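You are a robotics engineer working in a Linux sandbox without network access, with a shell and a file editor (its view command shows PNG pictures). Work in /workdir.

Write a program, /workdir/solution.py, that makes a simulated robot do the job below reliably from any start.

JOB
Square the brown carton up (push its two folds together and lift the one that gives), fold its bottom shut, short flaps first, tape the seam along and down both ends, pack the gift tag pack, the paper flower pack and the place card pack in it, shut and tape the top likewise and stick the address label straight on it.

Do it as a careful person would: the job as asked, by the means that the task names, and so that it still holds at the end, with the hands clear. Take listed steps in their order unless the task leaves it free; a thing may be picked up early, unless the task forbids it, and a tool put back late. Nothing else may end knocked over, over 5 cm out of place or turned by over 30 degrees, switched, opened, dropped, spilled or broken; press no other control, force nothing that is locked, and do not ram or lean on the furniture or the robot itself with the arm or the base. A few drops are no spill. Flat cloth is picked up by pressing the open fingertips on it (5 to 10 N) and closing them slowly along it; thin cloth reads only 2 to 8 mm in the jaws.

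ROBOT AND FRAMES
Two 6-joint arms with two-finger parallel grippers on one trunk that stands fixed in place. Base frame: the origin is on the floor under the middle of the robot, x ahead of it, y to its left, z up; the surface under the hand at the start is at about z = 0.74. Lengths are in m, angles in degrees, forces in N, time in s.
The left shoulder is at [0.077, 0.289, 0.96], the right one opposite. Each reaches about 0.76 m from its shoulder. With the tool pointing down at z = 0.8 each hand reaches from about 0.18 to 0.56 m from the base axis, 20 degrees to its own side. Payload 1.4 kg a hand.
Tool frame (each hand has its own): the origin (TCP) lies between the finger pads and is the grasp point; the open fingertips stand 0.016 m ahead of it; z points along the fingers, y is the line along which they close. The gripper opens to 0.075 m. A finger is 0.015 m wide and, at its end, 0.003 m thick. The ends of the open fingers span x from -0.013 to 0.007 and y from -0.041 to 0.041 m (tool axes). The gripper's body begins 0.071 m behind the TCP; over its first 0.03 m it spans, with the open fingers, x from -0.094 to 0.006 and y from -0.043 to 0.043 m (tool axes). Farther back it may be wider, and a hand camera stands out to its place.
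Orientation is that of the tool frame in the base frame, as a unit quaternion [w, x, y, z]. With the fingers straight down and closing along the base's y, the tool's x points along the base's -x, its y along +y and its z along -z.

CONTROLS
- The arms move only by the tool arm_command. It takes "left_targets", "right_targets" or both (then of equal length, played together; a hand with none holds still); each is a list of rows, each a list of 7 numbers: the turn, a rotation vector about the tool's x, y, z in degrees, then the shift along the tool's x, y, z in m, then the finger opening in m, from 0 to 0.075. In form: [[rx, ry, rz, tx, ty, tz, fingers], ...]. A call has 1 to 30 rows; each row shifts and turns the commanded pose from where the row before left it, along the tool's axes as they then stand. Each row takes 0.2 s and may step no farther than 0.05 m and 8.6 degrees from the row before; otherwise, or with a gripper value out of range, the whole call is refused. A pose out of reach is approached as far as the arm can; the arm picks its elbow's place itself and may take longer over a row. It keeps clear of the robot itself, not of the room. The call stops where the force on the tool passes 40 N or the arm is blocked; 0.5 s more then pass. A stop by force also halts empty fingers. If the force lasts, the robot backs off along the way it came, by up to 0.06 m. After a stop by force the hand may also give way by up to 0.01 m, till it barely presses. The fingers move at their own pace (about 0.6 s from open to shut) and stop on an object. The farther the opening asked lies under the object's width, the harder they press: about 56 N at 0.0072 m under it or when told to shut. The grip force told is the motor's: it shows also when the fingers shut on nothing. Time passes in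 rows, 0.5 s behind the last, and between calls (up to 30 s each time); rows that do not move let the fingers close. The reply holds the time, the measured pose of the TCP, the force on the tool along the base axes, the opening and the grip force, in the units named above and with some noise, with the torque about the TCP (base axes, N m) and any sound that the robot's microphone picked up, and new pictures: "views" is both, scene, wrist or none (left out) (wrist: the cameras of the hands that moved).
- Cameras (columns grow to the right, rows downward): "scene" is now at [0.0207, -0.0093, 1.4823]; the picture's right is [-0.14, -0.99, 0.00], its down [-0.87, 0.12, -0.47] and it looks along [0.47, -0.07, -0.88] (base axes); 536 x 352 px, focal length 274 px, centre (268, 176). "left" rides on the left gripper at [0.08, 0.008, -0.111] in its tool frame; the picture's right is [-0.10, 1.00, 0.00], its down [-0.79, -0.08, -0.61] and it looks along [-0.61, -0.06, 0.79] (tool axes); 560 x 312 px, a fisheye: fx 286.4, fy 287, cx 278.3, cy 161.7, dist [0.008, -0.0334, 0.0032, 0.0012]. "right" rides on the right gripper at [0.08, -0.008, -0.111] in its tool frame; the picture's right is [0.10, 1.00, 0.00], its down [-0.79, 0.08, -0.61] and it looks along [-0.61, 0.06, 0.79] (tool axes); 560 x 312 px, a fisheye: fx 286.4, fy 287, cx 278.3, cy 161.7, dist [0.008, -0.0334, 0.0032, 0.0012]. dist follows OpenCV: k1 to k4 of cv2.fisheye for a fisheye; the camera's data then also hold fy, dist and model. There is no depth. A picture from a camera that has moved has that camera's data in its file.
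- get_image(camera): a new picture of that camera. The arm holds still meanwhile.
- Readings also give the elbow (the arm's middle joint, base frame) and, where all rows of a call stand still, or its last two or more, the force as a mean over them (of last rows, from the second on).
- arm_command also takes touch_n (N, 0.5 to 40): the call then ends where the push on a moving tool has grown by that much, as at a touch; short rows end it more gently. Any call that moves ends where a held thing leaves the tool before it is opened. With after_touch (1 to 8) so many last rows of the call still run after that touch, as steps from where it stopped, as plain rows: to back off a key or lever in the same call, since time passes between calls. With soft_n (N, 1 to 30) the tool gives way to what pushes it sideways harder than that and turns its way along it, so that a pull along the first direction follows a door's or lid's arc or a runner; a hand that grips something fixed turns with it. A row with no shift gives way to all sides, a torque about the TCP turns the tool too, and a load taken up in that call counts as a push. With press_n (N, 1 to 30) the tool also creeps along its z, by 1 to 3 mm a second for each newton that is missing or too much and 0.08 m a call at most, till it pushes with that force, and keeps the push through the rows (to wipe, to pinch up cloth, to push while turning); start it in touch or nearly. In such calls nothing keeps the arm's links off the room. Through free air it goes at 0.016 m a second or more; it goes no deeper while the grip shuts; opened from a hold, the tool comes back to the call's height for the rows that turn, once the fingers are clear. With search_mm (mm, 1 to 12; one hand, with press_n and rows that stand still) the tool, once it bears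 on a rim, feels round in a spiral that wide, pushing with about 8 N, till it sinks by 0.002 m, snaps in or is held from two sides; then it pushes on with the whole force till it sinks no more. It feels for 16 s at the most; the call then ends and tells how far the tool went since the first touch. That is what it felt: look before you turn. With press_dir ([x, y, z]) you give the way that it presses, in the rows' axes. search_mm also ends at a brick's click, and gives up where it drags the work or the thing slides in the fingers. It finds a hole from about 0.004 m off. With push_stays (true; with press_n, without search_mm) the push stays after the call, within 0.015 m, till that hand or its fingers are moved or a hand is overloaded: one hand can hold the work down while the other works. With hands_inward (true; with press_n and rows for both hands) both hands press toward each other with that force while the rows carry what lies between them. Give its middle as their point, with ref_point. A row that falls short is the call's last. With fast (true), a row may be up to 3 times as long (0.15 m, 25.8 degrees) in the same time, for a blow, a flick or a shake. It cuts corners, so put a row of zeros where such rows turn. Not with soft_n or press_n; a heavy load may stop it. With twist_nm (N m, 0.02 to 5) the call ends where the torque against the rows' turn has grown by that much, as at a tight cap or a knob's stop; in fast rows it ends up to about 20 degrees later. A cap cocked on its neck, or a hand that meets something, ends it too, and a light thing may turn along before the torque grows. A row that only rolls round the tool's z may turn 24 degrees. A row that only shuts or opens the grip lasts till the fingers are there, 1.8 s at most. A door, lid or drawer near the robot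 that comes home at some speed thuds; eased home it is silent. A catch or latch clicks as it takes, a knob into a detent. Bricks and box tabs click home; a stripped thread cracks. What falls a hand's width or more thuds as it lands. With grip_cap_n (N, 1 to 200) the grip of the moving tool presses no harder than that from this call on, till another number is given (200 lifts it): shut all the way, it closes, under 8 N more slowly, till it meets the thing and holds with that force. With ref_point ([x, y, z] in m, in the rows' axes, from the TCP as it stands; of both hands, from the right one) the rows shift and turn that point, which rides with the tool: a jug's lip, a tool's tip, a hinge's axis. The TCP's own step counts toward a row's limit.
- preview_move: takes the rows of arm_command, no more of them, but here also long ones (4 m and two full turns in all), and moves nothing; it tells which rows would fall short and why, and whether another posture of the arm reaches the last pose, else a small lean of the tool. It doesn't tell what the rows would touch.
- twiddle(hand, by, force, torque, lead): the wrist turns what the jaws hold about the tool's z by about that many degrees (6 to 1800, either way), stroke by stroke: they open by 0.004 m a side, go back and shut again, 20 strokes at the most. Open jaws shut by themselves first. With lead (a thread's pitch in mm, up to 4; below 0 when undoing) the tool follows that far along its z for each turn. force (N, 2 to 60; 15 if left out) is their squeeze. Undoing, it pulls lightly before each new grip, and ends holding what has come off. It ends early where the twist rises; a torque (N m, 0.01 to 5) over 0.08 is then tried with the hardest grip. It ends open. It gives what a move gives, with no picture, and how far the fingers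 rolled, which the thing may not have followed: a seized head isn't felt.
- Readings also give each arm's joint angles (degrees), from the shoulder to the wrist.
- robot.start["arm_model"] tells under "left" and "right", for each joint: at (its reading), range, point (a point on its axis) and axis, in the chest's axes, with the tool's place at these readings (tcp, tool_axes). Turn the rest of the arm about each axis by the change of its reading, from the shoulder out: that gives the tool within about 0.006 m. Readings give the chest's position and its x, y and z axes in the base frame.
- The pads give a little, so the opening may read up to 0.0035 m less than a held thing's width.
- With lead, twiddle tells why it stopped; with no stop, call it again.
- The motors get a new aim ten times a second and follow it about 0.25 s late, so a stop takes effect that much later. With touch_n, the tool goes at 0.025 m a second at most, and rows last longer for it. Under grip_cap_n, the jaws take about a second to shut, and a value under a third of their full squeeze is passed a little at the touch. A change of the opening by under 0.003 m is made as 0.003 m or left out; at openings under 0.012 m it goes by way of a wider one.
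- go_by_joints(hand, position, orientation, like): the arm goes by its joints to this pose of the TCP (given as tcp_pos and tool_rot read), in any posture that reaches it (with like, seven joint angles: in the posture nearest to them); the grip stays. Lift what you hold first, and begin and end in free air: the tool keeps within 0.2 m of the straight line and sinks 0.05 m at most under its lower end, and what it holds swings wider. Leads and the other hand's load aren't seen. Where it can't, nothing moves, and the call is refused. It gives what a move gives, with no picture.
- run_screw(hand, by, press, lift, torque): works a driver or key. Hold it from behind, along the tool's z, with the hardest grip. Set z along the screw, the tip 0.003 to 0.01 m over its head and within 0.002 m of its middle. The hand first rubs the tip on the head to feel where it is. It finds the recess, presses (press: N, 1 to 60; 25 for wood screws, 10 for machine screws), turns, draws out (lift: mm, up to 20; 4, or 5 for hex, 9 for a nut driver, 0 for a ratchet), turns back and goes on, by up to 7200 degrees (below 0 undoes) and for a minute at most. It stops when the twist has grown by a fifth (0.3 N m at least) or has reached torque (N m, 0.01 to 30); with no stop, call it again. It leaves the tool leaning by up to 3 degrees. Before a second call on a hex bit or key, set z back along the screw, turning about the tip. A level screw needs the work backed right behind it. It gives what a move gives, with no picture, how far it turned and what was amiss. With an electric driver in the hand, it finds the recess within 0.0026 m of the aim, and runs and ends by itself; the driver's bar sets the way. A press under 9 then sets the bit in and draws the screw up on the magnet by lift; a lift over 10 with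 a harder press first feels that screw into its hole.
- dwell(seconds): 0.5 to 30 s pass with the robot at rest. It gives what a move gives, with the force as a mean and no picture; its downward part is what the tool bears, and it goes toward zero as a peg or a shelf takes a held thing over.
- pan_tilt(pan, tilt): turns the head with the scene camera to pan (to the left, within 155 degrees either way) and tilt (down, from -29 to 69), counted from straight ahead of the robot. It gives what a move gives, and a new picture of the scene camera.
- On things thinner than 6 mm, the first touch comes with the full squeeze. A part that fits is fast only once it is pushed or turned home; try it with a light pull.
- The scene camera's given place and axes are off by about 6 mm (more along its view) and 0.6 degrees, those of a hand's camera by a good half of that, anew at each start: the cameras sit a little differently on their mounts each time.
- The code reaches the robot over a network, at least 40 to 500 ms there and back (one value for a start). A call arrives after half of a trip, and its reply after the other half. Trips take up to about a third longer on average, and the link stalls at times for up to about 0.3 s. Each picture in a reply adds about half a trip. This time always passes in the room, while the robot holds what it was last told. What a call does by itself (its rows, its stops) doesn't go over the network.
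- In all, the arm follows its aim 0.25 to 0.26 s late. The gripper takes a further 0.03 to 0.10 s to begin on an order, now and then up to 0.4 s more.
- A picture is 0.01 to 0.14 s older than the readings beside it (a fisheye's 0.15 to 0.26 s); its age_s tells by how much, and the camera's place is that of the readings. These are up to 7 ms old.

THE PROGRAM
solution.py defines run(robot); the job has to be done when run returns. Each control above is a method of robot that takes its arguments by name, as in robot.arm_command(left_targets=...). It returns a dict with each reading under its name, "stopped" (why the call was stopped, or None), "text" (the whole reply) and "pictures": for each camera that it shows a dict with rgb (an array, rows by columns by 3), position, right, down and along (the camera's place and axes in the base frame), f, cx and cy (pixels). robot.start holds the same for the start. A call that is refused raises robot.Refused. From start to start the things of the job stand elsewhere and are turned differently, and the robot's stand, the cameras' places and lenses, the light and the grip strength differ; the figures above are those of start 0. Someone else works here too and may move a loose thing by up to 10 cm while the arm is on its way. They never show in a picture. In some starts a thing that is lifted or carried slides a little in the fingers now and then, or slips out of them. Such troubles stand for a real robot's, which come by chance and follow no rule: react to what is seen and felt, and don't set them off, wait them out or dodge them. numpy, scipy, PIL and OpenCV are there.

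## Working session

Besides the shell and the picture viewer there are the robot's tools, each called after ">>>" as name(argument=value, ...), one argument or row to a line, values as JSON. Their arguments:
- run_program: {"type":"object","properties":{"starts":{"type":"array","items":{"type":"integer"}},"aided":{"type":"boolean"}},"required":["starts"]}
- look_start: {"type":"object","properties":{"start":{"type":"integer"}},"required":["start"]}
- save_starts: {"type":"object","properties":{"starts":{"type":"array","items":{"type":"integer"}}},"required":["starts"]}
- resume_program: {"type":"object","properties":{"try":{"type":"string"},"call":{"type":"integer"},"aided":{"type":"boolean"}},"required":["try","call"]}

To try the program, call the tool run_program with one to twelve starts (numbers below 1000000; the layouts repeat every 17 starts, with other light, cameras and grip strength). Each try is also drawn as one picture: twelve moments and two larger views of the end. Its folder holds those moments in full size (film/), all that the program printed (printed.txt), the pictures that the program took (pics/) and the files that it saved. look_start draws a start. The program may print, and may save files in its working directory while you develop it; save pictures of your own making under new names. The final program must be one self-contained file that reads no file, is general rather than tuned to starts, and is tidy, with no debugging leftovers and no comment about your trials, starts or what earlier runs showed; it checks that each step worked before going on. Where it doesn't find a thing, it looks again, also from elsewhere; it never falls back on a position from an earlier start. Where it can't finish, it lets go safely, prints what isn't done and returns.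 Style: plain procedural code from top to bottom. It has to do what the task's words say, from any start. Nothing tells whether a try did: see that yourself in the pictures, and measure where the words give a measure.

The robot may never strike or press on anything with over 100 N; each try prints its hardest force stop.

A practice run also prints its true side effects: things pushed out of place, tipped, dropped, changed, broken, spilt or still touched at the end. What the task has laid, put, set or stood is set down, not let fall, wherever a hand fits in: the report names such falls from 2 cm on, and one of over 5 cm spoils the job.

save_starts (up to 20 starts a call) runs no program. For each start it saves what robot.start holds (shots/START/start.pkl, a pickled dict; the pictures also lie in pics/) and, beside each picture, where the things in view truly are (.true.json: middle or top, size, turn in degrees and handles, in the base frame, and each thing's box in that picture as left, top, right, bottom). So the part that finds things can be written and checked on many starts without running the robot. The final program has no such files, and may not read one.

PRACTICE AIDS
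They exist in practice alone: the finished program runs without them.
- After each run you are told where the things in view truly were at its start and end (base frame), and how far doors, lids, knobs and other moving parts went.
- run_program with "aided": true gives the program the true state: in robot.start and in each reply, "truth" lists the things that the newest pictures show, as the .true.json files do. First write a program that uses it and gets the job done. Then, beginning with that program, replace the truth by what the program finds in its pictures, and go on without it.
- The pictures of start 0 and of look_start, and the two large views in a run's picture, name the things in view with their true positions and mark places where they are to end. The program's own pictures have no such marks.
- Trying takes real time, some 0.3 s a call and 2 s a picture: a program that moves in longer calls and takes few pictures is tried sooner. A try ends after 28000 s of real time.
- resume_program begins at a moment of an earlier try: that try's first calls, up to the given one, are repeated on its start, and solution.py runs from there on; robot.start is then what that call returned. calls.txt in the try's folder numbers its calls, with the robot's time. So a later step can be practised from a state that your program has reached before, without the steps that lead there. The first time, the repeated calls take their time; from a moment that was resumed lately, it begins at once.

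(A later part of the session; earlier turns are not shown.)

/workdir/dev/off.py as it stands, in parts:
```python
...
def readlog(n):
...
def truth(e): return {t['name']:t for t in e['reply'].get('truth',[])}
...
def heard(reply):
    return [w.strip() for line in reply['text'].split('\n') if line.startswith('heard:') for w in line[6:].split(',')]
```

```bash
cd /workdir; cat /tmp/w2.py; echo ------; cat /tmp/t1.py; echo -----; cat dev/off.py; echo ----; cat dev/y_dev.py dev/diag.py dev/z_dev.py | head -220
```

```text
exec(open('/workdir/dev/off.py').read())
import sys
for r in sys.argv[1:]:
    L=readlog(r); E={e['n']:e for e in L}
    for e in L:
        if e['name']=='arm_command' and 'left_targets' in e['kw'] and any(t.startswith('roll:') for t in e['tags']) and E[e['n']-1]['tags'][3].split(':')[0] in('lay_strip','tape_half') and e['n']+4 in E:
            out=[]
            for n in range(e['n'],e['n']+4):
                tr=stateat(r,n); S['reply']=E[n]['reply']; rim,W=carton()
                at=(roller()[0]-rim)@W*1000; lt=(fingertips('left')-rim)@W*1000
                out.append('y%4.0f z%3.0f L%3.0f F%2.0f/%2.0f %s'%(at[1],at[2],lt[1],-E[n]['reply']['right_ft_force'][1],E[n]['reply']['left_ft_force'][1],''.join(w[0] for w in heard(E[n]['reply']) if w!='nothing').ljust(3)))
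            print(r,e['n'],' | '.join(out))
------
exec(open('/workdir/dev/off.py').read())
import sys
r=sys.argv[1]; a,b=int(sys.argv[2]),int(sys.argv[3])
L=readlog(r); ims=[]
for e in L:
    if a<=e['n']<=b and 'right' in e['pics'] and any('half_is' in t for t in e['tags']):
        stateat(r,e['n']); pic=picof(e); rim,W=carton()
        c=project(pic,(rim+W@vec(0,-0.114,-0.02))[None])[0]
        im=cv2.resize(pic['rgb'],None,fx=3,fy=3,interpolation=cv2.INTER_CUBIC).copy()
        top, wall = np.outer(np.linspace(0.01, -0.105, 12), Y) + Z * 0.003, np.outer(np.linspace(-0.008, -0.04, 5), Z) - Y * 0.114
        for p in project(pic,rim+np.vstack([top,wall])@W.T): cv2.circle(im,tuple(((p+0.5)*3).astype(int).tolist()),2,(0,255,0),-1)
        x,y=(c*3).astype(int); x=np.clip(x,250,im.shape[1]-250); y=np.clip(y,200,im.shape[0]-200)
        im=im[y-200:y+200,x-250:x+250].copy()
        cv2.putText(im,str(e['n']),(5,20),0,0.7,(255,0,0),2); ims.append(im)
save(tile(ims[:9],3))
-----
import json, glob, pickle, os, time
for _f in sorted(glob.glob('/workdir/src/?_*.py')): exec(compile(open(_f).read(),_f,'exec'))
from PIL import Image
np.set_printoptions(precision=4, suppress=True, linewidth=200)
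def reset():
    S.clear(); ROOM.clear(); WHERE.clear()
    S.update(errors=dict.fromkeys(HANDS,AS_READ), held=dict.fromkeys(HANDS), guesses=[], colours={}, mount={c: np.zeros(6) for c in ('scene',)+HANDS}, grip=dict.fromkeys(HANDS,0.075), sounds=[]); S['gun stance']='flat'
reset()
def rd(n): return '/workdir/runs/'+n if os.path.isdir('/workdir/runs/'+n) else glob.glob('/workdir/runs/%s*'%n)[0]
def readlog(n):
    f=open(rd(n)+'/log.pkl','rb'); L=[]
    while True:
        try: L.append(pickle.load(f))
        except EOFError: break
    for a,b in zip(L,L[1:]): b['reply']={**{k:v for k,v in a['reply'].items() if k!='truth'},**b['reply']}
    files={}
    for g in sorted(glob.glob(rd(n)+'/pics/*.png')):
        b=os.path.basename(g)
        if not b.startswith('000_'): files.setdefault(b[:-4].split('_')[1],[]).append(g)
    for c in files:
        E=[e for e in L if c in e['pics']]
        for e,g in zip(E[::-1],files[c][::-1]): e['pics'][c]['file']=g
    return L
def picof(e,c=None):
    c=c or list(e['pics'])[0]
    p=dict(e['pics'][c]); p['rgb']=np.asarray(Image.open(p['file']).convert('RGB'))
    return develop(c,dict(e['reply'],pictures={c:p}))
def truth(e): return {t['name']:t for t in e['reply'].get('truth',[])}
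def stateat(n,call):
    f=open(rd(n)+'/state.pkl','rb')
    while True:
        k,st,room,tr,*wh=pickle.load(f)
        if k==call:
            S.update(st); ROOM.clear(); ROOM.update(room)
            if wh: WHERE.clear(); WHERE.update(wh[0])
            return tr
def save(im,n='a'): Image.fromarray(np.ascontiguousarray(im)).save('/workdir/pics/%s.png'%n)
def overlay(pic,parts,sc=1,edges=None,col=(0,255,0)):
    im=cv2.resize(pic['rgb'],None,fx=sc,fy=sc,interpolation=cv2.INTER_CUBIC).copy()
    t=np.linspace(0,1,9)[:,None]
    for _,c in parts:
        for a,b in rim_edges(pic,c):
            px=(np.clip(project(pic,c[a]*t+c[b]*(1-t)),-2000,2000)+0.5)*sc-0.5
            cv2.polylines(im,[np.round(px*8).astype(np.int32)],False,col,1,cv2.LINE_AA,3)
    if edges is not None:
        for p in edges[2]: cv2.circle(im,tuple(np.round((p+0.5)*sc-0.5).astype(int).tolist()),1,(255,0,255),-1)
    return im
def tile(ims,cols):
    h=max(i.shape[0] for i in ims); w=max(i.shape[1] for i in ims)
    M=np.zeros((h*((len(ims)+cols-1)//cols),w*cols,3),np.uint8)
    for k,i in enumerate(ims): M[k//cols*h:k//cols*h+i.shape[0],k%cols*w:k%cols*w+i.shape[1]]=i if i.ndim==3 else i[...,None]
    return M
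if os.path.exists('/workdir/pics/a.png'): os.remove('/workdir/pics/a.png')
if os.path.exists('/workdir/dev/lay.pkl'): LAY=pickle.load(open('/workdir/dev/lay.pkl','rb'))
def heard(reply):
    return [w.strip() for line in reply['text'].split('\n') if line.startswith('heard:') for w in line[6:].split(',')]
----



def heard(reply):
    return [w.strip() for line in reply['text'].split('\n') if line.startswith('heard:') for w in line[6:].split(',')]


VERBOSE = LOUD = False


def cmp_carton(tag):
    T = TRUTH; c = T['brown carton']; v = WHERE['carton']
    a = [t['now'] if 'back' not in n else 180 - t['now'] for n, t in T.items() if n.endswith('wall')]
    fl = ' '.join(sorted(['%s%s%.0f' % (n.split()[2][0], n.split()[3][0].upper(), t['now']) for n, t in T.items() if 'flap' in n], key=lambda s: s[1] + s[0]))
    if S['stance'] == 'lying':
        m = flat(c['centre']) + rot(Z, c['yaw']) @ X * 0.076 * cos(a[0]) * (len(v) > 8)
    else:
        m = flat(c['centre']) + rot(Z, c['yaw']) @ vec(0.076 * cos(a[0]), 0.077 if c['centre'][2] > 0.83 else -0.077, 0)
    print(tag, ((v[:2] - m[:2]) * 1000).round().astype(int), '%.0f sh%.0f' % (wrap(v[2] - c['yaw'] - 90, 180), a[0] - 90), (v[:3] * (100, 100, 1)).round().astype(int), *([v[4:].round().astype(int), fl] if VERBOSE else []))


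def cmp_thing(name):
    v = WHERE[name]
    if name == 'gun':
        t = TRUTH['blue tape gun']; m = flat(t['centre']) + rot(Z, t['yaw']) @ (vec(0.033, -0.017 * cos(t['tilt']), 0)); print(S['gun stance'], t['tilt'], end=' '); d = wrap(v[2] - t['yaw'])
    elif name == 'flat carton':
        t = TRUTH['brown carton']; m = flat(t['centre']) - rot(Z, t['yaw'] + 90) @ Y * 0.075; d = wrap(v[2] - t['yaw'] - 90)
    elif name == 'feeder':
        t = TRUTH['address label']; m = flat(t['centre']) + rot(Z, t['yaw'] + 90) @ X * 0.033; d = wrap(v[2] - t['yaw'] - 90)
    else:
        t = TRUTH[name]; m = vec(*t['centre']); d = wrap(v[2] - t['yaw'], 180)
    print('#%d %s err %s %.1f' % (S['robot'].n, name[:6], ((v[:2] - m[:2]) * 1000).round().astype(int), d), np.round(S['seen'][1:], 2), v.round(3))


_watch, _reach_over, _has_moved, _ffc = watch, reach_over, has_moved, find_flat_carton


def watch(*a, **k):
    import sys
    try:
        return _watch(*a, **k)
    finally:
        if 'brown carton' in TRUTH and (LOUD or S['seen'][1] > 4 or S['seen'][2] < 0.42): cmp_carton('#%d %s %s' % (S['robot'].n, sys._getframe(1).f_code.co_name, S['seen'][1:]))


def reach_over(h, name, hover):
    r = _reach_over(h, name, hover)
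    if TRUTH and (LOUD or not r): cmp_thing(name)
    return r


def find_flat_carton():
    _ffc()
    if TRUTH and LOUD: cmp_thing('flat carton')


def has_moved(*a):
    r = _has_moved(*a)
    if r or S['seen'][1] < 0.3: print('has_moved', r, S['seen'])
    return r


import pickle as _pk, base64 as _b64
np.set_printoptions(precision=4, suppress=True, linewidth=200)
TRUTH = {}


class Proxy:
    """Dev only: counts and logs calls, keeps the program's state before each of them."""

    def __init__(self, robot):
        self.r = robot
        self.start = robot.start
        self.n = RESUME_CALL
        TRUTH.update({t['name']: t for t in robot.start.get('truth', [])})

    def keep(self):
        st = {k: v for k, v in S.items() if k not in ('robot', 'reply')}
        with open('state.pkl', 'ab') as f:
            _pk.dump((self.n, st, ROOM, TRUTH, WHERE), f)

    def __getattr__(self, name):
        f = getattr(self.r, name)
        if name == 'Refused':
            return f

        def call(**kw):
            self.keep()
            r = f(**kw)
            self.n += 1
            TRUTH.update({t['name']: t for t in r.get('truth', [])})
            import sys
            fr = sys._getframe(1); tags = []
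            while fr:
                tags.append('%s:%d' % (fr.f_code.co_name, fr.f_lineno)); fr = fr.f_back
            with open('log.pkl', 'ab') as g:
                _pk.dump(dict(n=self.n, name=name, kw=kw, tags=tags, aim=dict(S.get('aim', {})), errors=dict(S.get('errors', {})), reply={k: v for k, v in r.items() if k != 'pictures'},
                              pics={c: {a: b for a, b in p.items() if a != 'rgb'} for c, p in r.get('pictures', {}).items()}), g)
            odd = [l for l in r['text'].split('\n') if not l.startswith(('t:', 'left_', 'right_', 'chest', 'head', 'left joints', 'right joints', 'pictures', 'stops so far', 'heard'))]
            if odd and name == 'arm_command' and not r['stopped']:
                print('  #%d' % self.n, [t for t in tags[:6] if t.split(':')[0] not in ('call', 'play', 'go', 'travel')][:2], ' | '.join(odd)[:150])
            return r
        return call


_begin, _run = begin, run


def begin(robot):
    _begin(robot)
    if RESUME:
        st, room, tr, wh = _pk.loads(_b64.b64decode(RESUME))
        S.update(st); ROOM.update(room); WHERE.update(wh); TRUTH.update({**tr, **TRUTH})


def run(robot):
    p = Proxy(robot)
    try:
        _run(p)
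    except Exception as e:
        import traceback
        print('EXC', repr(e)[:130], [(f.name, f.lineno) for f in traceback.extract_tb(e.__traceback__)][1:6])
    p.keep()
```

```bash
cd /workdir; cat src/a_arm.py src/c_move.py
```

```text
"""Squares a carton up, tapes its bottom, packs it, tapes its top and labels it."""
import math

import cv2
import numpy as np
from scipy.optimize import least_squares
from scipy.spatial.transform import Rotation

X, Y, Z = np.eye(3)
NOTHING = np.zeros(3)
HANDS = ('left', 'right')
SIDE = {'left': 1.0, 'right': -1.0}
OTHER = {'left': 'right', 'right': 'left'}
TABLE = 0.74

S = {}      # the robot, its last reply, what it was last told and what is known of its errors
WHERE = {}  # name: a thing's x, y and turn, as last seen
ROOM = {}   # name: the boxes (middle, axes, half sizes) that stand for a thing when moves are planned


class Trouble(Exception):
    """A step did not work."""


# ---------------------------------------------------------------- geometry

def vec(*v):
    return np.array(v, float)


def unit(v):
    return np.asarray(v, float) / np.linalg.norm(v)


def turn(v):
    """The matrix of a rotation vector in degrees."""
    return Rotation.from_rotvec(np.radians(v)).as_matrix()


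def rot(axis, deg):
    return turn(np.multiply.outer(deg, axis))


def rotvec(R):
    return np.degrees(Rotation.from_matrix(R).as_rotvec())


def frame(z, x):
    z = unit(z)
    x = unit(x - z * (x @ z))
    return np.column_stack([x, np.cross(z, x), z])


def sin(deg):
    return math.sin(math.radians(deg))


def cos(deg):
    return math.cos(math.radians(deg))


def wrap(deg, period=360):
    return (deg + period / 2) % period - period / 2


def flat(p, z=0.0):
    return vec(p[0], p[1], z)


def block(middle, size, axes=np.eye(3)):
    """The corners of a box as a prism: those of its base, then those of its top."""
    return middle + (np.array([(x, y, z) for z in (-1, 1) for x, y in ((-1, -1), (1, -1), (1, 1), (-1, 1))]) * size / 2) @ axes.T


def disc(middle, radius, height):
    return middle + np.array([(radius * cos(a), radius * sin(a), z) for z in (-height / 2, height / 2) for a in range(0, 360, 20)])


DOWN = frame(-Z, -X)


# ---------------------------------------------------------------- the arms

JOINT_LOW = vec(-140, -80, 33, -86, 6, -116)
JOINT_HIGH = vec(165, 110, 172, 85, 174, 116)
JOINT_STIFFNESS = vec(320, 350, 280, 12, 12, 12)
WRIST = vec(0.044, 0, 0.1665)
TIP = vec(0, 0, 0.016)
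AS_READ = np.zeros(11)


def arm_root(h, errors):
    """An arm's errors are those of its six joints (degrees), and its root's shift (mm) and tilt (degrees)."""
    errors = S['errors'][h] if errors is None else errors
    return errors[:6], vec(0.06, 0.3 * SIDE[h], 0.96) + errors[6:9] / 1000, turn(vec(*errors[9:], 0))


def links(h, q, errors=None):
    """Origin and axes of the upper arm, the forearm, the wrist and the tool, for one set of joint angles or many."""
    zeros, root, tilt = arm_root(h, errors)
    s, q = SIDE[h], (q + zeros).T
    swing = tilt @ rot(Z, -s * q[0])
    shoulder = root + swing @ vec(0.02, 0, 0)
    upper = swing @ rot(Y, q[1])
    elbow = shoulder + upper @ vec(0, 0, 0.264)
    fore = upper @ rot(Y, q[2])
    bent = fore @ rot(Y, q[3])
    wrist = elbow + fore @ vec(-0.06, 0, 0.245) + bent @ vec(0, 0, 0.074)
    R = bent @ rot(X, -s * (q[4] - 90)) @ rot(Z, -s * q[5])
    return (shoulder, upper), (elbow, fore), (wrist, bent), (wrist + R @ WRIST, R)


def fk(h, q, errors=None):
    return links(h, q, errors)[3]


def ik(h, p, R, errors=None):
    zeros, root, tilt = arm_root(h, errors)
    s, w, R = SIDE[h], (p - R @ WRIST - root) @ tilt, tilt.T @ R
    swing = math.atan2(w[1], w[0])
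    c, n = math.cos(swing), math.sin(swing)
    x, _, z = R.T @ np.array([[c, -n, 0], [n, c, 0], [0, 0, 1]])
    pitch = (math.atan2(z[0], z[2]) + 1) % (2 * math.pi) - 1
    side = math.asin(max(-1, min(1, -z[1])))
    cp, sp, cs, ss = math.cos(pitch), math.sin(pitch), math.cos(side), math.sin(side)
    roll = math.atan2(x @ (sp * ss, cs, cp * ss), x @ (cp, 0, -sp))
    u, v = math.hypot(w[0], w[1]) - 0.02 - 0.074 * sp, w[2] - 0.074 * cp
    a, b, d = 0.264, math.hypot(0.245, 0.06), math.hypot(u, v)
    bend = math.acos(max(-1, min(1, (d * d - a * a - b * b) / (2 * a * b))))
    q2 = math.atan2(u, v) - math.atan2(b * math.sin(bend), a + b * math.cos(bend))
    q3 = bend + math.atan2(0.06, 0.245) - max(0.0, d - a - b) * 10
    return np.degrees([-s * swing, q2, q3, pitch - q2 - q3, math.pi / 2 - s * side, -s * roll]) - zeros


def leeway(q):
    """By how many degrees the joints stay inside their ranges."""
    return min((q - JOINT_LOW).min(), (JOINT_HIGH - q).min())


def joint_torques(h, q, loads):
    """What the joints must give for the hand to exert these forces at these points."""
    (shoulder, upper), (elbow, fore), (wrist, bent), (_, R) = links(h, q)
    s, across = SIDE[h], upper[:, 1]
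    axes = np.array([-s * Z, across, across, across, -s * bent[:, 0], -s * R[:, 2]])
    points = np.array([vec(0.06, 0.3 * s, 0), shoulder, elbow, wrist - 0.074 * bent[:, 2], wrist, wrist])
    return sum(((axes * np.cross(at - points, f)).sum(1) for f, at in loads), np.zeros(6))


# ---------------------------------------------------------------- moving

def call(control, **arguments):
    try:
        S['reply'] = {**S['reply'], **getattr(S['robot'], control)(**arguments)}
    except S['robot'].Refused as refusal:
        raise Trouble(str(refusal))
    return S['reply']


def joints(h, reply=None):
    reply = reply or S['reply']
    w, x, y, z = reply[h + '_tool_rot']
    return ik(h, vec(*reply[h + '_tcp_pos']), Rotation.from_quat([x, y, z, w]).as_matrix(), AS_READ)


def pose(h):
    """Where the tool is."""
    return fk(h, joints(h))


def gap(h):
    return S['reply'][h + '_finger_gap']


def lag(h, q):
    """How far the tool is from where these joint angles put it, in cm or in pairs of degrees."""
    (p, R), (P, Q) = pose(h), fk(h, q)
    return max(100 * np.linalg.norm(P - p), np.linalg.norm(rotvec(R.T @ Q)) / 2)


def take_as_told(h):
    S['told'][h] = joints(h)
    S['aim'][h] = (*pose(h), [])


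def restate(h):
    """Rows are steps from the commanded pose. This sets that pose outright."""
    p, R = fk(h, S['told'][h], AS_READ)
    call('go_by_joints', hand=h, position=p.tolist(), orientation=np.roll(Rotation.from_matrix(R).as_quat(), 1).tolist(),
         like=S['reply'][h + '_joint angles'])


def anchor(h):
    if lag(h, S['told'][h]) > 1:
        take_as_told(h)
        restate(h)


def after_stop(why, rows):
    """A stop drops the orders of both hands, so they are given again.

    It is no trouble if a soft arm counts as blocked though it has come to its last row."""
    arrived = 'blocked' in why and 'row %d ' % rows in why and all(lag(h, S['told'][h]) < 6 for h in HANDS if h in why)
    if not arrived:
        for h in HANDS:
            take_as_told(h)
    for h in HANDS[::-1]:
        restate(h)
    print('B' if arrived else '', end='')  #dev
    if not arrived:
        raise Trouble(why)


def unhurried(ways):
    """Adds rows where a step is too long, and where an elbow is near the stretch: there the arm has to go slowly."""
    ways = {h: np.vstack([S['told'][h], way]) for h, way in ways.items()}
    strain = np.max([np.abs(np.diff(2.4 / np.sin(np.radians(np.maximum(way[:, 2] - 14, 14) / 2)))) for way in ways.values()]
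                    + [strides(h, way, 0.0495, 8.5) for h, way in ways.items()], 0)
    at = np.concatenate([k + np.arange(1, n + 1) / n for k, n in enumerate(strain.astype(int) + 1)])
    return {h: np.column_stack([np.interp(at, range(len(way)), joint) for joint in way.T]) for h, way in ways.items()}


def play(ways, grips=None, hold=0, **options):
    """Sends joint angles as rows, the same number for each hand."""
    ways = {h: np.vstack([way, *[way[-1:]] * hold]) for h, way in unhurried(ways).items()}
    S['grip'].update(grips or {})
    for first in range(0, max(len(way) for way in ways.values()), 30):
        for h, way in ways.items():
            p, R = fk(h, np.vstack([S['told'][h], way[first:first + 30]]), AS_READ)
            back = np.swapaxes(R[:-1], 1, 2)
            options[h + '_targets'] = np.column_stack([rotvec(back @ R[1:]), np.einsum('nij,nj->ni', back, np.diff(p, axis=0)),
                                                       np.full(len(back), S['grip'][h])]).tolist()
        reply = call('arm_command', **options)
        S['sounds'] += heard(reply)  #dev
        S['told'].update({h: way[:first + 30][-1] for h, way in ways.items()})
        if reply['stopped'] or ('out of reach' in reply['text'] and any(lag(h, S['told'][h]) > 3 for h in ways)):
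            after_stop(reply['stopped'] or 'a move is out of reach', len(back))


def within_reach(h, p, R, pivot, low=JOINT_LOW, high=JOINT_HIGH):
    """Joint angles inside their ranges for a pose; where need be, the tool leans about the pivot."""
    def wrong(q):
        P, Q = fk(h, q)
        return np.r_[(P + Q @ pivot - p - R @ pivot) * 3000, rotvec(R.T @ Q)]
    q = ik(h, p, R)
    if np.all((low <= q) & (q <= high)):
        return q
    return least_squares(wrong, np.clip(q, low + 0.1, high - 0.1), bounds=(low, high), xtol=1e-5, ftol=1e-5).x


def order_for(h, p, R, loads):
    """The joint angles to ask for, so that the tool stands at p and R and exerts the loads (force, point in its own axes)."""
    def bend(q):
        P, Q = fk(h, q)
        return np.degrees(joint_torques(h, q, [(f, P + Q @ at) for f, at in loads]) / JOINT_STIFFNESS)
    first = bend(np.clip(ik(h, p, R), JOINT_LOW, JOINT_HIGH))
    q = within_reach(h, p, R, loads[0][1] if loads else NOTHING, JOINT_LOW - np.minimum(first, 0), JOINT_HIGH - np.maximum(first, 0))
    return np.clip(q + bend(q), JOINT_LOW - 1, JOINT_HIGH + 1)


def tip(p, R, force=NOTHING):
    """The goal that has the fingertips at p, pushing with that force."""
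    return p - R @ TIP, R, [(force, TIP)]


def go(step=0.03, grip=None, hold=0, **ways):
    """Moves the hands in straight lines through their lists of (p, R, loads)."""
    orders = {h: [] for h in ways}
    for k in range(max(len(way) for way in ways.values())):
        ends = {h: (S['aim'][h], way[min(k, len(way) - 1)]) for h, way in ways.items()}
        count = max(1, math.ceil(max(np.linalg.norm(b[0] - a[0]) for a, b in ends.values()) / step - 1e-6))
        while True:
            part = {}
            for h, (a, b) in ends.items():
                v = rotvec(a[1].T @ b[1])
                part[h] = [order_for(h, a[0] + (b[0] - a[0]) * t, a[1] @ turn(v * t),
                                     [(f * (1 - t), at) for f, at in a[2]] + [(f * t, at) for f, at in b[2]])
                           for t in np.arange(1, count + 1) / count]
            worst = max(strides(h, [(orders[h] or [S['told'][h]])[-1]] + part[h], 0.048, min(8.3, 420 * step)).max() for h in ways)
            if worst <= 1:
                break
            if count > 80:
                raise Trouble('a move is out of reach')
            count = max(count + 1, math.ceil(count * worst))
        for h in ways:
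            orders[h] += part[h]
            S['aim'][h] = ends[h][1]
    play({h: np.array(orders[h]) for h in ways}, None if grip is None else dict.fromkeys(ways, grip), hold)


def fingers(h, opening, hold=2, squeeze=200):
    play({h: S['told'][h][None]}, {h: opening}, hold, grip_cap_n=squeeze)


def let_go(h, opening):
    S['held'][h] = None
    fingers(h, opening)


def travel(grip=None, but=(), **goals):
    """Takes the hands through free air to their (p, R, loads), together where they can."""
    for h in goals:
        anchor(h)
    now, end = dict(S['told']), {h: order_for(h, *goal) for h, goal in goals.items()}
    plans = []
    if len(goals) == 2:
        ways = {h: free_way(h, now[h], end[h], but=but) for h in HANDS}
        if all(way is not None for way in ways.values()):
            count = max(len(way) for way in ways.values())
            ways = {h: way[np.minimum(np.arange(count), len(way) - 1)] for h, way in ways.items()}
            if lack(arm_gap(ways), 0.05).max() < 0.012:
                plans = [ways]
    for order in (list(goals), list(goals)[::-1]):
        if not plans:
            stands = dict(now)
            for h in order:
                plans.append({h: free_way(h, now[h], end[h], stands[OTHER[h]], but)})
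                stands[h] = end[h]
            if any(way is None for ways in plans for way in ways.values()):
                plans = []
    if not plans:
        raise Trouble('no free way for the hand')
    for ways in plans:
        play({h: way[1:] for h, way in ways.items()}, None if grip is None else dict.fromkeys(ways, grip))
        S['aim'].update({h: goals[h] for h in ways})


def aim_as_told():
    S['aim'] = {h: (*fk(h, S['told'][h]), []) for h in HANDS}


def both(goal, stages, **options):
    """Moves both hands through the goals that goal(h, *stage) gives."""
    go(**{h: [goal(h, *stage) for stage in stages] for h in HANDS}, **options)


def drag(h, R, start, end):
    """Slides a thing over the table under the fingertips, which press on a point of its top."""
    pull = 3 * unit(end - start + 1e-6 * X)
    go(**{h: [tip(start + Z * 0.012, R)]}, step=0.02)
    go(**{h: [tip(start, R, -Z * down) for down in (0, 5, 11)]}, step=0.007)
    go(**{h: [tip(start + (end - start) * t, R, pull - Z * 11) for t in (0.05, 1)]}, step=0.016)
    go(**{h: [tip(end + Z * 0.003, R, pull / 2), tip(end + Z * 0.05, R)]}, step=0.02)


def fingertips(h):
    p, R = pose(h)
    return p + R @ TIP


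def begin(robot):
    for known in (S, WHERE, ROOM):
        known.clear()
    S.update(robot=robot, reply=robot.start, told={}, aim={}, colours={}, guesses=[], errors=dict.fromkeys(HANDS, AS_READ))
    S.update(held=dict.fromkeys(HANDS), mount=dict.fromkeys(('scene',) + HANDS, np.zeros(6)))
    S['grip'], S['gun stance'] = {h: min(gap(h), 0.075) for h in HANDS}, 'flat'
    S['sounds'] = []  #dev
    for h in HANDS:
        take_as_told(h)
```

```bash
cd /workdir; python3 /tmp/w2.py 100_start117 100_start106; cat > /tmp/w3.py <<'E'
exec(open('/workdir/dev/off.py').read())
import sys
r=sys.argv[1]; a,b=int(sys.argv[2]),int(sys.argv[3])
L=readlog(r)
for e in L:
    if a<=e['n']<=b:
        T=truth(e)
        g=T.get('blue tape gun'); c=T.get('brown carton')
        print(e['n'], [t for t in e['tags'][2:5]], heard(e['reply']) if 'text' in e['reply'] else '', {k:v for k,v in (g or {}).items() if k in('centre','yaw','tilt','size')}, {k:v for k,v in (c or {}).items() if k in('centre','yaw','tilt')})
E
cat runs/100_start117/printed.txt | head -60
```

```text
100_start117 145 y-133 z -5 L118 F-1/ 0     | y-117 z-10 L113 F 9/ 9 r   | y-117 z-58 L113 F 7/ 8 r   | y-116 z -1 L113 F10/ 8    
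100_start117 202 y-134 z -6 L116 F-1/ 0     | y-117 z-14 L112 F 9/ 9 r   | y-118 z-59 L112 F 7/ 9     | y-117 z -4 L112 F 5/ 8    
100_start117 244 y-135 z -4 L115 F-1/ 2     | y-116 z-11 L112 F10/ 7 r   | y-115 z-57 L112 F 8/ 7 r   | y-114 z -4 L112 F 8/ 7    
100_start117 286 y-135 z -4 L115 F-0/ 1     | y-112 z-12 L110 F 9/10 r   | y-112 z-58 L110 F 9/10     | y-111 z -5 L109 F 8/ 9    
100_start117 486 y-134 z -4 L117 F-1/ 2     | y-118 z-13 L113 F 7/ 7 r   | y-118 z-59 L113 F 6/ 8 rsr | y-117 z -6 L113 F 8/ 6 rsr
100_start117 534 y-138 z -4 L116 F 0/ 2     | y-119 z-11 L111 F 8/ 6 r   | y-120 z-57 L111 F 6/ 6 rsr | y-119 z -5 L111 F 8/ 6 rsr
100_start106 138 y-132 z-11 L117 F-0/ 2     | y-114 z-17 L114 F 8/ 9 r   | y-114 z-64 L114 F 5/ 9 r   | y-113 z -9 L114 F 7/ 8    
100_start106 195 y-132 z -9 L119 F 1/ 2     | y-114 z-14 L114 F 7/ 8 r   | y-115 z-61 L114 F 7/ 8 r   | y-114 z -8 L114 F 8/ 8 r  
100_start106 228 y-131 z-11 L118 F-1/ 2     | y-111 z-19 L113 F10/12 r   | y-111 z-66 L113 F 8/10     | y-110 z -9 L113 F 6/ 9    
100_start106 389 y-132 z-10 L119 F-2/ 1     | y-112 z-19 L115 F 6/10 r   | y-112 z-64 L115 F 7/ 9 rsr | y-112 z-11 L115 F 5/ 8 rsr
100_start106 437 y-132 z -7 L118 F-1/ 1     | y-113 z-15 L113 F 9/ 7 r   | y-114 z-61 L114 F 7/ 6 rsr | y-113 z -8 L114 F 8/ 7 rsr
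#41 find #41 find #53 layi #73 easi #87 squa  [ 4 -5] -0 sh2 [ 41 -19  -1]
#100 stan  [ 4 -3] 1 sh-2 [ 43 -16   0]
depth 0.051 height 0.003 #128 fold 
#158 tapi #176 push_round (10, 0.64) [ 4 -3] -0 sh-3 [ 45 -16  70]
#185 turn tape [ 3  6 33] tape [ 3 46 51] tape [ 0 35 44] tape [ 0 54 59] #299 tapi #322 tipp  [5 0] 0 sh-3 [ 37 -21  -4]
#344 stan  [ 5 -8] 0 sh-3 [ 41 -21   1]
has_moved True ('carton', 0.26, 0.3)
#371 spre set -0 seen [36. -7.] -90 (0.87, np.float64(0.49)) [32, -1, 19] -90.0 0 #394 pack 
set -0 seen [-27.  -4.] -89 (0.84, np.float64(0.71)) [-32, 1, 23] -89.0 3 #417 pack 
#421 place  err [2 0] 0.7 [0.68 0.55] [ 0.385  0.118 30.703]
set -0 seen [-22.  -1.] 3 (0.61, np.float64(0.81)) [-27, 1, 55] 2.0 3 #445 pack 
#449 look depth 0.051 height 0.003 #469 fold 
#499 tapi #517 turn #547 tapi label 0.00 label 0.96 #576 stic #576  [-35.   2.   2.] -176.0 0 [0.835, 0.835] carton -87.0 []
#588 putt #592 taki The job is done.
```

```bash
cd /workdir; python3 /tmp/w3.py 100_start117 134 152; python3 /tmp/w3.py 100_start117 192 209;  python3 /tmp/w3.py 100_start117 476 492
```

```text
134 ['look_from:816', 'reach_over:957', 'reach_over:2116'] [] {'centre': [0.408, -0.568, 0.769], 'size': [0.307, 0.125, 0.058], 'yaw': 33.0, 'tilt': 0} {'centre': [0.351, -0.157, 0.861], 'yaw': -89.0, 'tilt': 90}
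135 ['go:388', 'take_gun:1434', 'lay_strip:1600'] [] {'centre': [0.408, -0.568, 0.769], 'size': [0.307, 0.125, 0.058], 'yaw': 33.0, 'tilt': 0} {'centre': [0.351, -0.157, 0.861], 'yaw': -89.0, 'tilt': 90}
136 ['fingers:392', 'take_gun:1435', 'lay_strip:1600'] [] {'centre': [0.407, -0.566, 0.769], 'size': [0.307, 0.125, 0.058], 'yaw': 32.0, 'tilt': 0} {'centre': [0.351, -0.157, 0.861], 'yaw': -89.0, 'tilt': 90}
137 ['go:388', 'take_gun:1441', 'lay_strip:1600'] [] {'centre': [0.408, -0.566, 0.806], 'size': [0.307, 0.125, 0.058], 'yaw': 32.0, 'tilt': 0} {'centre': [0.351, -0.157, 0.861], 'yaw': -89.0, 'tilt': 90}
138 ['go:388', 'swing_gun:1403', 'lay_strip:1601'] [] {'centre': [0.435, -0.443, 1.096], 'size': [0.307, 0.125, 0.058], 'yaw': 89.0, 'tilt': 90} {'centre': [0.351, -0.157, 0.861], 'yaw': -89.0, 'tilt': 90}
139 ['go:388', 'roll:1588', 'steer:1593'] [] {'centre': [0.429, -0.241, 1.088], 'size': [0.307, 0.125, 0.058], 'yaw': 92.0, 'tilt': 90} {'centre': [0.351, -0.157, 0.861], 'yaw': -89.0, 'tilt': 90}
140 ['go:388', 'roll:1588', 'lay_strip:1605'] [] {'centre': [0.432, -0.222, 1.055], 'size': [0.307, 0.125, 0.058], 'yaw': 68.0, 'tilt': 93} {'centre': [0.351, -0.157, 0.861], 'yaw': -89.0, 'tilt': 90}
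141 ['go:388', 'roll:1588', 'steer:1593'] ['rip', 'rip'] {'centre': [0.426, -0.197, 1.056], 'size': [0.307, 0.125, 0.058], 'yaw': 92.0, 'tilt': 90} {'centre': [0.35, -0.157, 0.861], 'yaw': -89.0, 'tilt': 90}
142 ['go:388', 'roll:1588', 'steer:1593'] ['rip', 'rip'] {'centre': [0.429, -0.263, 1.056], 'size': [0.307, 0.125, 0.058], 'yaw': 94.0, 'tilt': 90} {'centre': [0.35, -0.157, 0.861], 'yaw': -89.0, 'tilt': 90}
143 ['go:388', 'roll:1588', 'steer:1593'] ['rip'] {'centre': [0.429, -0.323, 1.056], 'size': [0.307, 0.125, 0.058], 'yaw': 97.0, 'tilt': 89} {'centre': [0.35, -0.157, 0.861], 'yaw': -89.0, 'tilt': 90}
144 ['go:388', 'lay_strip:1612', 'tape_right_half:1655'] [] {'centre': [0.43, -0.324, 1.056], 'size': [0.307, 0.125, 0.058], 'yaw': 97.0, 'tilt': 89} {'centre': [0.35, -0.157, 0.861], 'yaw': -89.0, 'tilt': 90}
145 ['go:388', 'roll:1588', 'lay_strip:1613'] [] {'centre': [0.432, -0.355, 1.032], 'size': [0.307, 0.125, 0.058], 'yaw': 97.0, 'tilt': 89} {'centre': [0.35, -0.156, 0.861], 'yaw': -89.0, 'tilt': 90}
146 ['go:388', 'roll:1588', 'lay_strip:1616'] ['rip'] {'centre': [0.433, -0.347, 1.027], 'size': [0.307, 0.125, 0.058], 'yaw': 93.0, 'tilt': 90} {'centre': [0.354, -0.157, 0.861], 'yaw': -88.0, 'tilt': 90}
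147 ['go:388', 'roll:1588', 'lay_strip:1616'] ['rip'] {'centre': [0.43, -0.347, 0.98], 'size': [0.307, 0.125, 0.058], 'yaw': 102.0, 'tilt': 89} {'centre': [0.355, -0.157, 0.861], 'yaw': -87.0, 'tilt': 90}
148 ['go:388', 'roll:1588', 'lay_strip:1616'] [] {'centre': [0.433, -0.346, 1.035], 'size': [0.307, 0.125, 0.058], 'yaw': 91.0, 'tilt': 90} {'centre': [0.359, -0.162, 0.872], 'yaw': -85.0, 'tilt': 90}
149 ['go:388', 'roll:1588', 'lay_strip:1618'] ['snap'] {'centre': [0.436, -0.455, 1.098], 'size': [0.307, 0.125, 0.058], 'yaw': 86.0, 'tilt': 90} {'centre': [0.357, -0.159, 0.861], 'yaw': -85.0, 'tilt': 90}
150 ['go:388', 'swing_gun:1403', 'lay_strip:1619'] [] {'centre': [0.409, -0.533, 0.814], 'size': [0.307, 0.125, 0.058], 'yaw': 37.0, 'tilt': 0} {'centre': [0.357, -0.159, 0.861], 'yaw': -85.0, 'tilt': 90}
151 ['go:388', 'lay_gun:1454', 'lay_strip:1620'] [] {'centre': [0.41, -0.533, 0.809], 'size': [0.307, 0.125, 0.058], 'yaw': 37.0, 'tilt': 0} {'centre': [0.357, -0.159, 0.861], 'yaw': -85.0, 'tilt': 90}
152 ['go:388', 'lay_gun:1455', 'lay_strip:1620'] [] {'centre': [0.409, -0.536, 0.769], 'size': [0.307, 0.125, 0.058], 'yaw': 37.0, 'tilt': 0} {'centre': [0.357, -0.159, 0.861], 'yaw': -85.0, 'tilt': 90}
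192 ['go:388', 'take_gun:1434', 'lay_strip:1600'] [] {'centre': [0.409, -0.536, 0.769], 'size': [0.307, 0.125, 0.058], 'yaw': 36.0, 'tilt': 0} {'centre': [0.509, -0.166, 0.861], 'yaw': 97.0, 'tilt': 90}
193 ['fingers:392', 'take_gun:1435', 'lay_strip:1600'] [] {'centre': [0.409, -0.535, 0.769], 'size': [0.307, 0.125, 0.058], 'yaw': 36.0, 'tilt': 0} {'centre': [0.509, -0.166, 0.861], 'yaw': 97.0, 'tilt': 90}
194 ['go:388', 'take_gun:1441', 'lay_strip:1600'] [] {'centre': [0.409, -0.535, 0.806], 'size': [0.307, 0.125, 0.058], 'yaw': 36.0, 'tilt': 0} {'centre': [0.509, -0.166, 0.861], 'yaw': 97.0, 'tilt': 90}
195 ['go:388', 'swing_gun:1403', 'lay_strip:1601'] [] {'centre': [0.461, -0.455, 1.094], 'size': [0.307, 0.125, 0.058], 'yaw': 97.0, 'tilt': 90} {'centre': [0.509, -0.166, 0.861], 'yaw': 97.0, 'tilt': 90}
196 ['go:388', 'roll:1588', 'steer:1593'] [] {'centre': [0.437, -0.253, 1.09], 'size': [0.307, 0.125, 0.058], 'yaw': 99.0, 'tilt': 90} {'centre': [0.509, -0.166, 0.861], 'yaw': 97.0, 'tilt': 90}
197 ['go:388', 'roll:1588', 'lay_strip:1605'] [] {'centre': [0.438, -0.234, 1.056], 'size': [0.307, 0.125, 0.058], 'yaw': 70.0, 'tilt': 93} {'centre': [0.509, -0.166, 0.861], 'yaw': 97.0, 'tilt': 90}
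198 ['go:388', 'roll:1588', 'steer:1593'] ['rip', 'rip'] {'centre': [0.43, -0.209, 1.056], 'size': [0.307, 0.125, 0.058], 'yaw': 99.0, 'tilt': 90} {'centre': [0.508, -0.166, 0.861], 'yaw': 97.0, 'tilt': 90}
199 ['go:388', 'roll:1588', 'steer:1593'] ['rip'] {'centre': [0.438, -0.275, 1.056], 'size': [0.307, 0.125, 0.058], 'yaw': 102.0, 'tilt': 89} {'centre': [0.508, -0.166, 0.861], 'yaw': 97.0, 'tilt': 90}
200 ['go:388', 'roll:1588', 'steer:1593'] ['rip', 'rip'] {'centre': [0.446, -0.334, 1.056], 'size': [0.307, 0.125, 0.058], 'yaw': 103.0, 'tilt': 89} {'centre': [0.508, -0.166, 0.861], 'yaw': 97.0, 'tilt': 90}
201 ['go:388', 'lay_strip:1612', 'tape_right_half:1655'] [] {'centre': [0.446, -0.334, 1.056], 'size': [0.307, 0.125, 0.058], 'yaw': 103.0, 'tilt': 89} {'centre': [0.508, -0.166, 0.861], 'yaw': 97.0, 'tilt': 90}
202 ['go:388', 'roll:1588', 'lay_strip:1613'] [] {'centre': [0.451, -0.364, 1.032], 'size': [0.307, 0.125, 0.058], 'yaw': 104.0, 'tilt': 89} {'centre': [0.508, -0.165, 0.861], 'yaw': 97.0, 'tilt': 90}
203 ['go:388', 'roll:1588', 'lay_strip:1616'] ['rip'] {'centre': [0.449, -0.357, 1.024], 'size': [0.307, 0.125, 0.058], 'yaw': 106.0, 'tilt': 89} {'centre': [0.511, -0.161, 0.861], 'yaw': 98.0, 'tilt': 90}
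204 ['go:388', 'roll:1588', 'lay_strip:1616'] [] {'centre': [0.447, -0.357, 0.98], 'size': [0.307, 0.125, 0.058], 'yaw': 111.0, 'tilt': 89} {'centre': [0.512, -0.16, 0.862], 'yaw': 98.0, 'tilt': 90}
205 ['go:388', 'roll:1588', 'lay_strip:1616'] [] {'centre': [0.45, -0.356, 1.033], 'size': [0.307, 0.125, 0.058], 'yaw': 104.0, 'tilt': 89} {'centre': [0.515, -0.158, 0.87], 'yaw': 100.0, 'tilt': 89}
206 ['go:388', 'roll:1588', 'lay_strip:1618'] ['snap'] {'centre': [0.464, -0.465, 1.098], 'size': [0.307, 0.125, 0.058], 'yaw': 92.0, 'tilt': 90} {'centre': [0.514, -0.157, 0.861], 'yaw': 100.0, 'tilt': 90}
207 ['go:388', 'swing_gun:1403', 'lay_strip:1619'] [] {'centre': [0.41, -0.534, 0.814], 'size': [0.307, 0.125, 0.058], 'yaw': 37.0, 'tilt': 0} {'centre': [0.514, -0.157, 0.861], 'yaw': 100.0, 'tilt': 90}
208 ['go:388', 'lay_gun:1454', 'lay_strip:1620'] [] {'centre': [0.41, -0.534, 0.81], 'size': [0.307, 0.125, 0.058], 'yaw': 37.0, 'tilt': 0} {'centre': [0.514, -0.157, 0.861], 'yaw': 100.0, 'tilt': 90}
209 ['go:388', 'lay_gun:1455', 'lay_strip:1620'] [] {'centre': [0.408, -0.536, 0.769], 'size': [0.307, 0.125, 0.058], 'yaw': 37.0, 'tilt': 0} {'centre': [0.514, -0.157, 0.861], 'yaw': 100.0, 'tilt': 90}
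476 ['go:388', 'take_gun:1434', 'lay_strip:1600'] [] {'centre': [0.41, -0.536, 0.769], 'size': [0.307, 0.125, 0.058], 'yaw': 37.0, 'tilt': 0} {'centre': [0.332, -0.216, 0.787], 'yaw': 92.0, 'tilt': 90}
477 ['fingers:392', 'take_gun:1435', 'lay_strip:1600'] [] {'centre': [0.409, -0.535, 0.769], 'size': [0.307, 0.125, 0.058], 'yaw': 36.0, 'tilt': 0} {'centre': [0.332, -0.216, 0.787], 'yaw': 92.0, 'tilt': 90}
478 ['go:388', 'take_gun:1441', 'lay_strip:1600'] [] {'centre': [0.409, -0.535, 0.805], 'size': [0.307, 0.125, 0.058], 'yaw': 36.0, 'tilt': 0} {'centre': [0.332, -0.216, 0.787], 'yaw': 92.0, 'tilt': 90}
479 ['go:388', 'swing_gun:1403', 'lay_strip:1601'] [] {'centre': [0.418, -0.5, 1.019], 'size': [0.307, 0.125, 0.058], 'yaw': 89.0, 'tilt': 90} {'centre': [0.332, -0.216, 0.787], 'yaw': 92.0, 'tilt': 90}
480 ['go:388', 'roll:1588', 'steer:1593'] [] {'centre': [0.412, -0.298, 1.015], 'size': [0.307, 0.125, 0.058], 'yaw': 90.0, 'tilt': 90} {'centre': [0.332, -0.216, 0.787], 'yaw': 92.0, 'tilt': 90}
481 ['go:388', 'roll:1588', 'lay_strip:1605'] ['rip'] {'centre': [0.414, -0.281, 0.982], 'size': [0.307, 0.125, 0.058], 'yaw': 60.0, 'tilt': 94} {'centre': [0.332, -0.216, 0.787], 'yaw': 92.0, 'tilt': 90}
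482 ['go:388', 'roll:1588', 'steer:1593'] ['rip'] {'centre': [0.405, -0.255, 0.982], 'size': [0.307, 0.125, 0.058], 'yaw': 93.0, 'tilt': 90} {'centre': [0.332, -0.216, 0.787], 'yaw': 92.0, 'tilt': 90}
483 ['go:388', 'roll:1588', 'steer:1593'] ['rip', 'rip'] {'centre': [0.412, -0.321, 0.981], 'size': [0.307, 0.125, 0.058], 'yaw': 93.0, 'tilt': 90} {'centre': [0.332, -0.216, 0.787], 'yaw': 92.0, 'tilt': 90}
484 ['go:388', 'roll:1588', 'steer:1593'] ['rip'] {'centre': [0.414, -0.38, 0.981], 'size': [0.307, 0.125, 0.058], 'yaw': 93.0, 'tilt': 90} {'centre': [0.332, -0.216, 0.787], 'yaw': 92.0, 'tilt': 90}
485 ['go:388', 'lay_strip:1612', 'tape_right_half:1655'] [] {'centre': [0.414, -0.381, 0.982], 'size': [0.307, 0.125, 0.058], 'yaw': 93.0, 'tilt': 90} {'centre': [0.332, -0.215, 0.787], 'yaw': 91.0, 'tilt': 90}
486 ['go:388', 'roll:1588', 'lay_strip:1613'] [] {'centre': [0.415, -0.41, 0.958], 'size': [0.307, 0.125, 0.058], 'yaw': 95.0, 'tilt': 90} {'centre': [0.332, -0.215, 0.787], 'yaw': 91.0, 'tilt': 90}
487 ['go:388', 'roll:1588', 'lay_strip:1616'] ['rip'] {'centre': [0.414, -0.402, 0.95], 'size': [0.307, 0.125, 0.058], 'yaw': 98.0, 'tilt': 89} {'centre': [0.332, -0.215, 0.787], 'yaw': 91.0, 'tilt': 90}
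488 ['go:388', 'roll:1588', 'lay_strip:1616'] ['rip', 'snap', 'rip'] {'centre': [0.412, -0.402, 0.905], 'size': [0.307, 0.125, 0.058], 'yaw': 102.0, 'tilt': 89} {'centre': [0.332, -0.215, 0.787], 'yaw': 90.0, 'tilt': 90}
489 ['go:388', 'roll:1588', 'lay_strip:1616'] ['rip', 'snap', 'rip'] {'centre': [0.414, -0.402, 0.956], 'size': [0.307, 0.125, 0.058], 'yaw': 101.0, 'tilt': 89} {'centre': [0.332, -0.215, 0.787], 'yaw': 90.0, 'tilt': 90}
490 ['go:388', 'roll:1588', 'lay_strip:1618'] ['snap'] {'centre': [0.42, -0.511, 1.023], 'size': [0.307, 0.125, 0.058], 'yaw': 88.0, 'tilt': 90} {'centre': [0.332, -0.215, 0.787], 'yaw': 90.0, 'tilt': 90}
491 ['go:388', 'swing_gun:1403', 'lay_strip:1619'] [] {'centre': [0.409, -0.535, 0.812], 'size': [0.307, 0.125, 0.058], 'yaw': 37.0, 'tilt': 0} {'centre': [0.332, -0.215, 0.787], 'yaw': 90.0, 'tilt': 90}
492 ['go:388', 'lay_gun:1454', 'lay_strip:1620'] [] {'centre': [0.41, -0.536, 0.807], 'size': [0.307, 0.125, 0.058], 'yaw': 37.0, 'tilt': 0} {'centre': [0.332, -0.215, 0.787], 'yaw': 90.0, 'tilt': 90}
```

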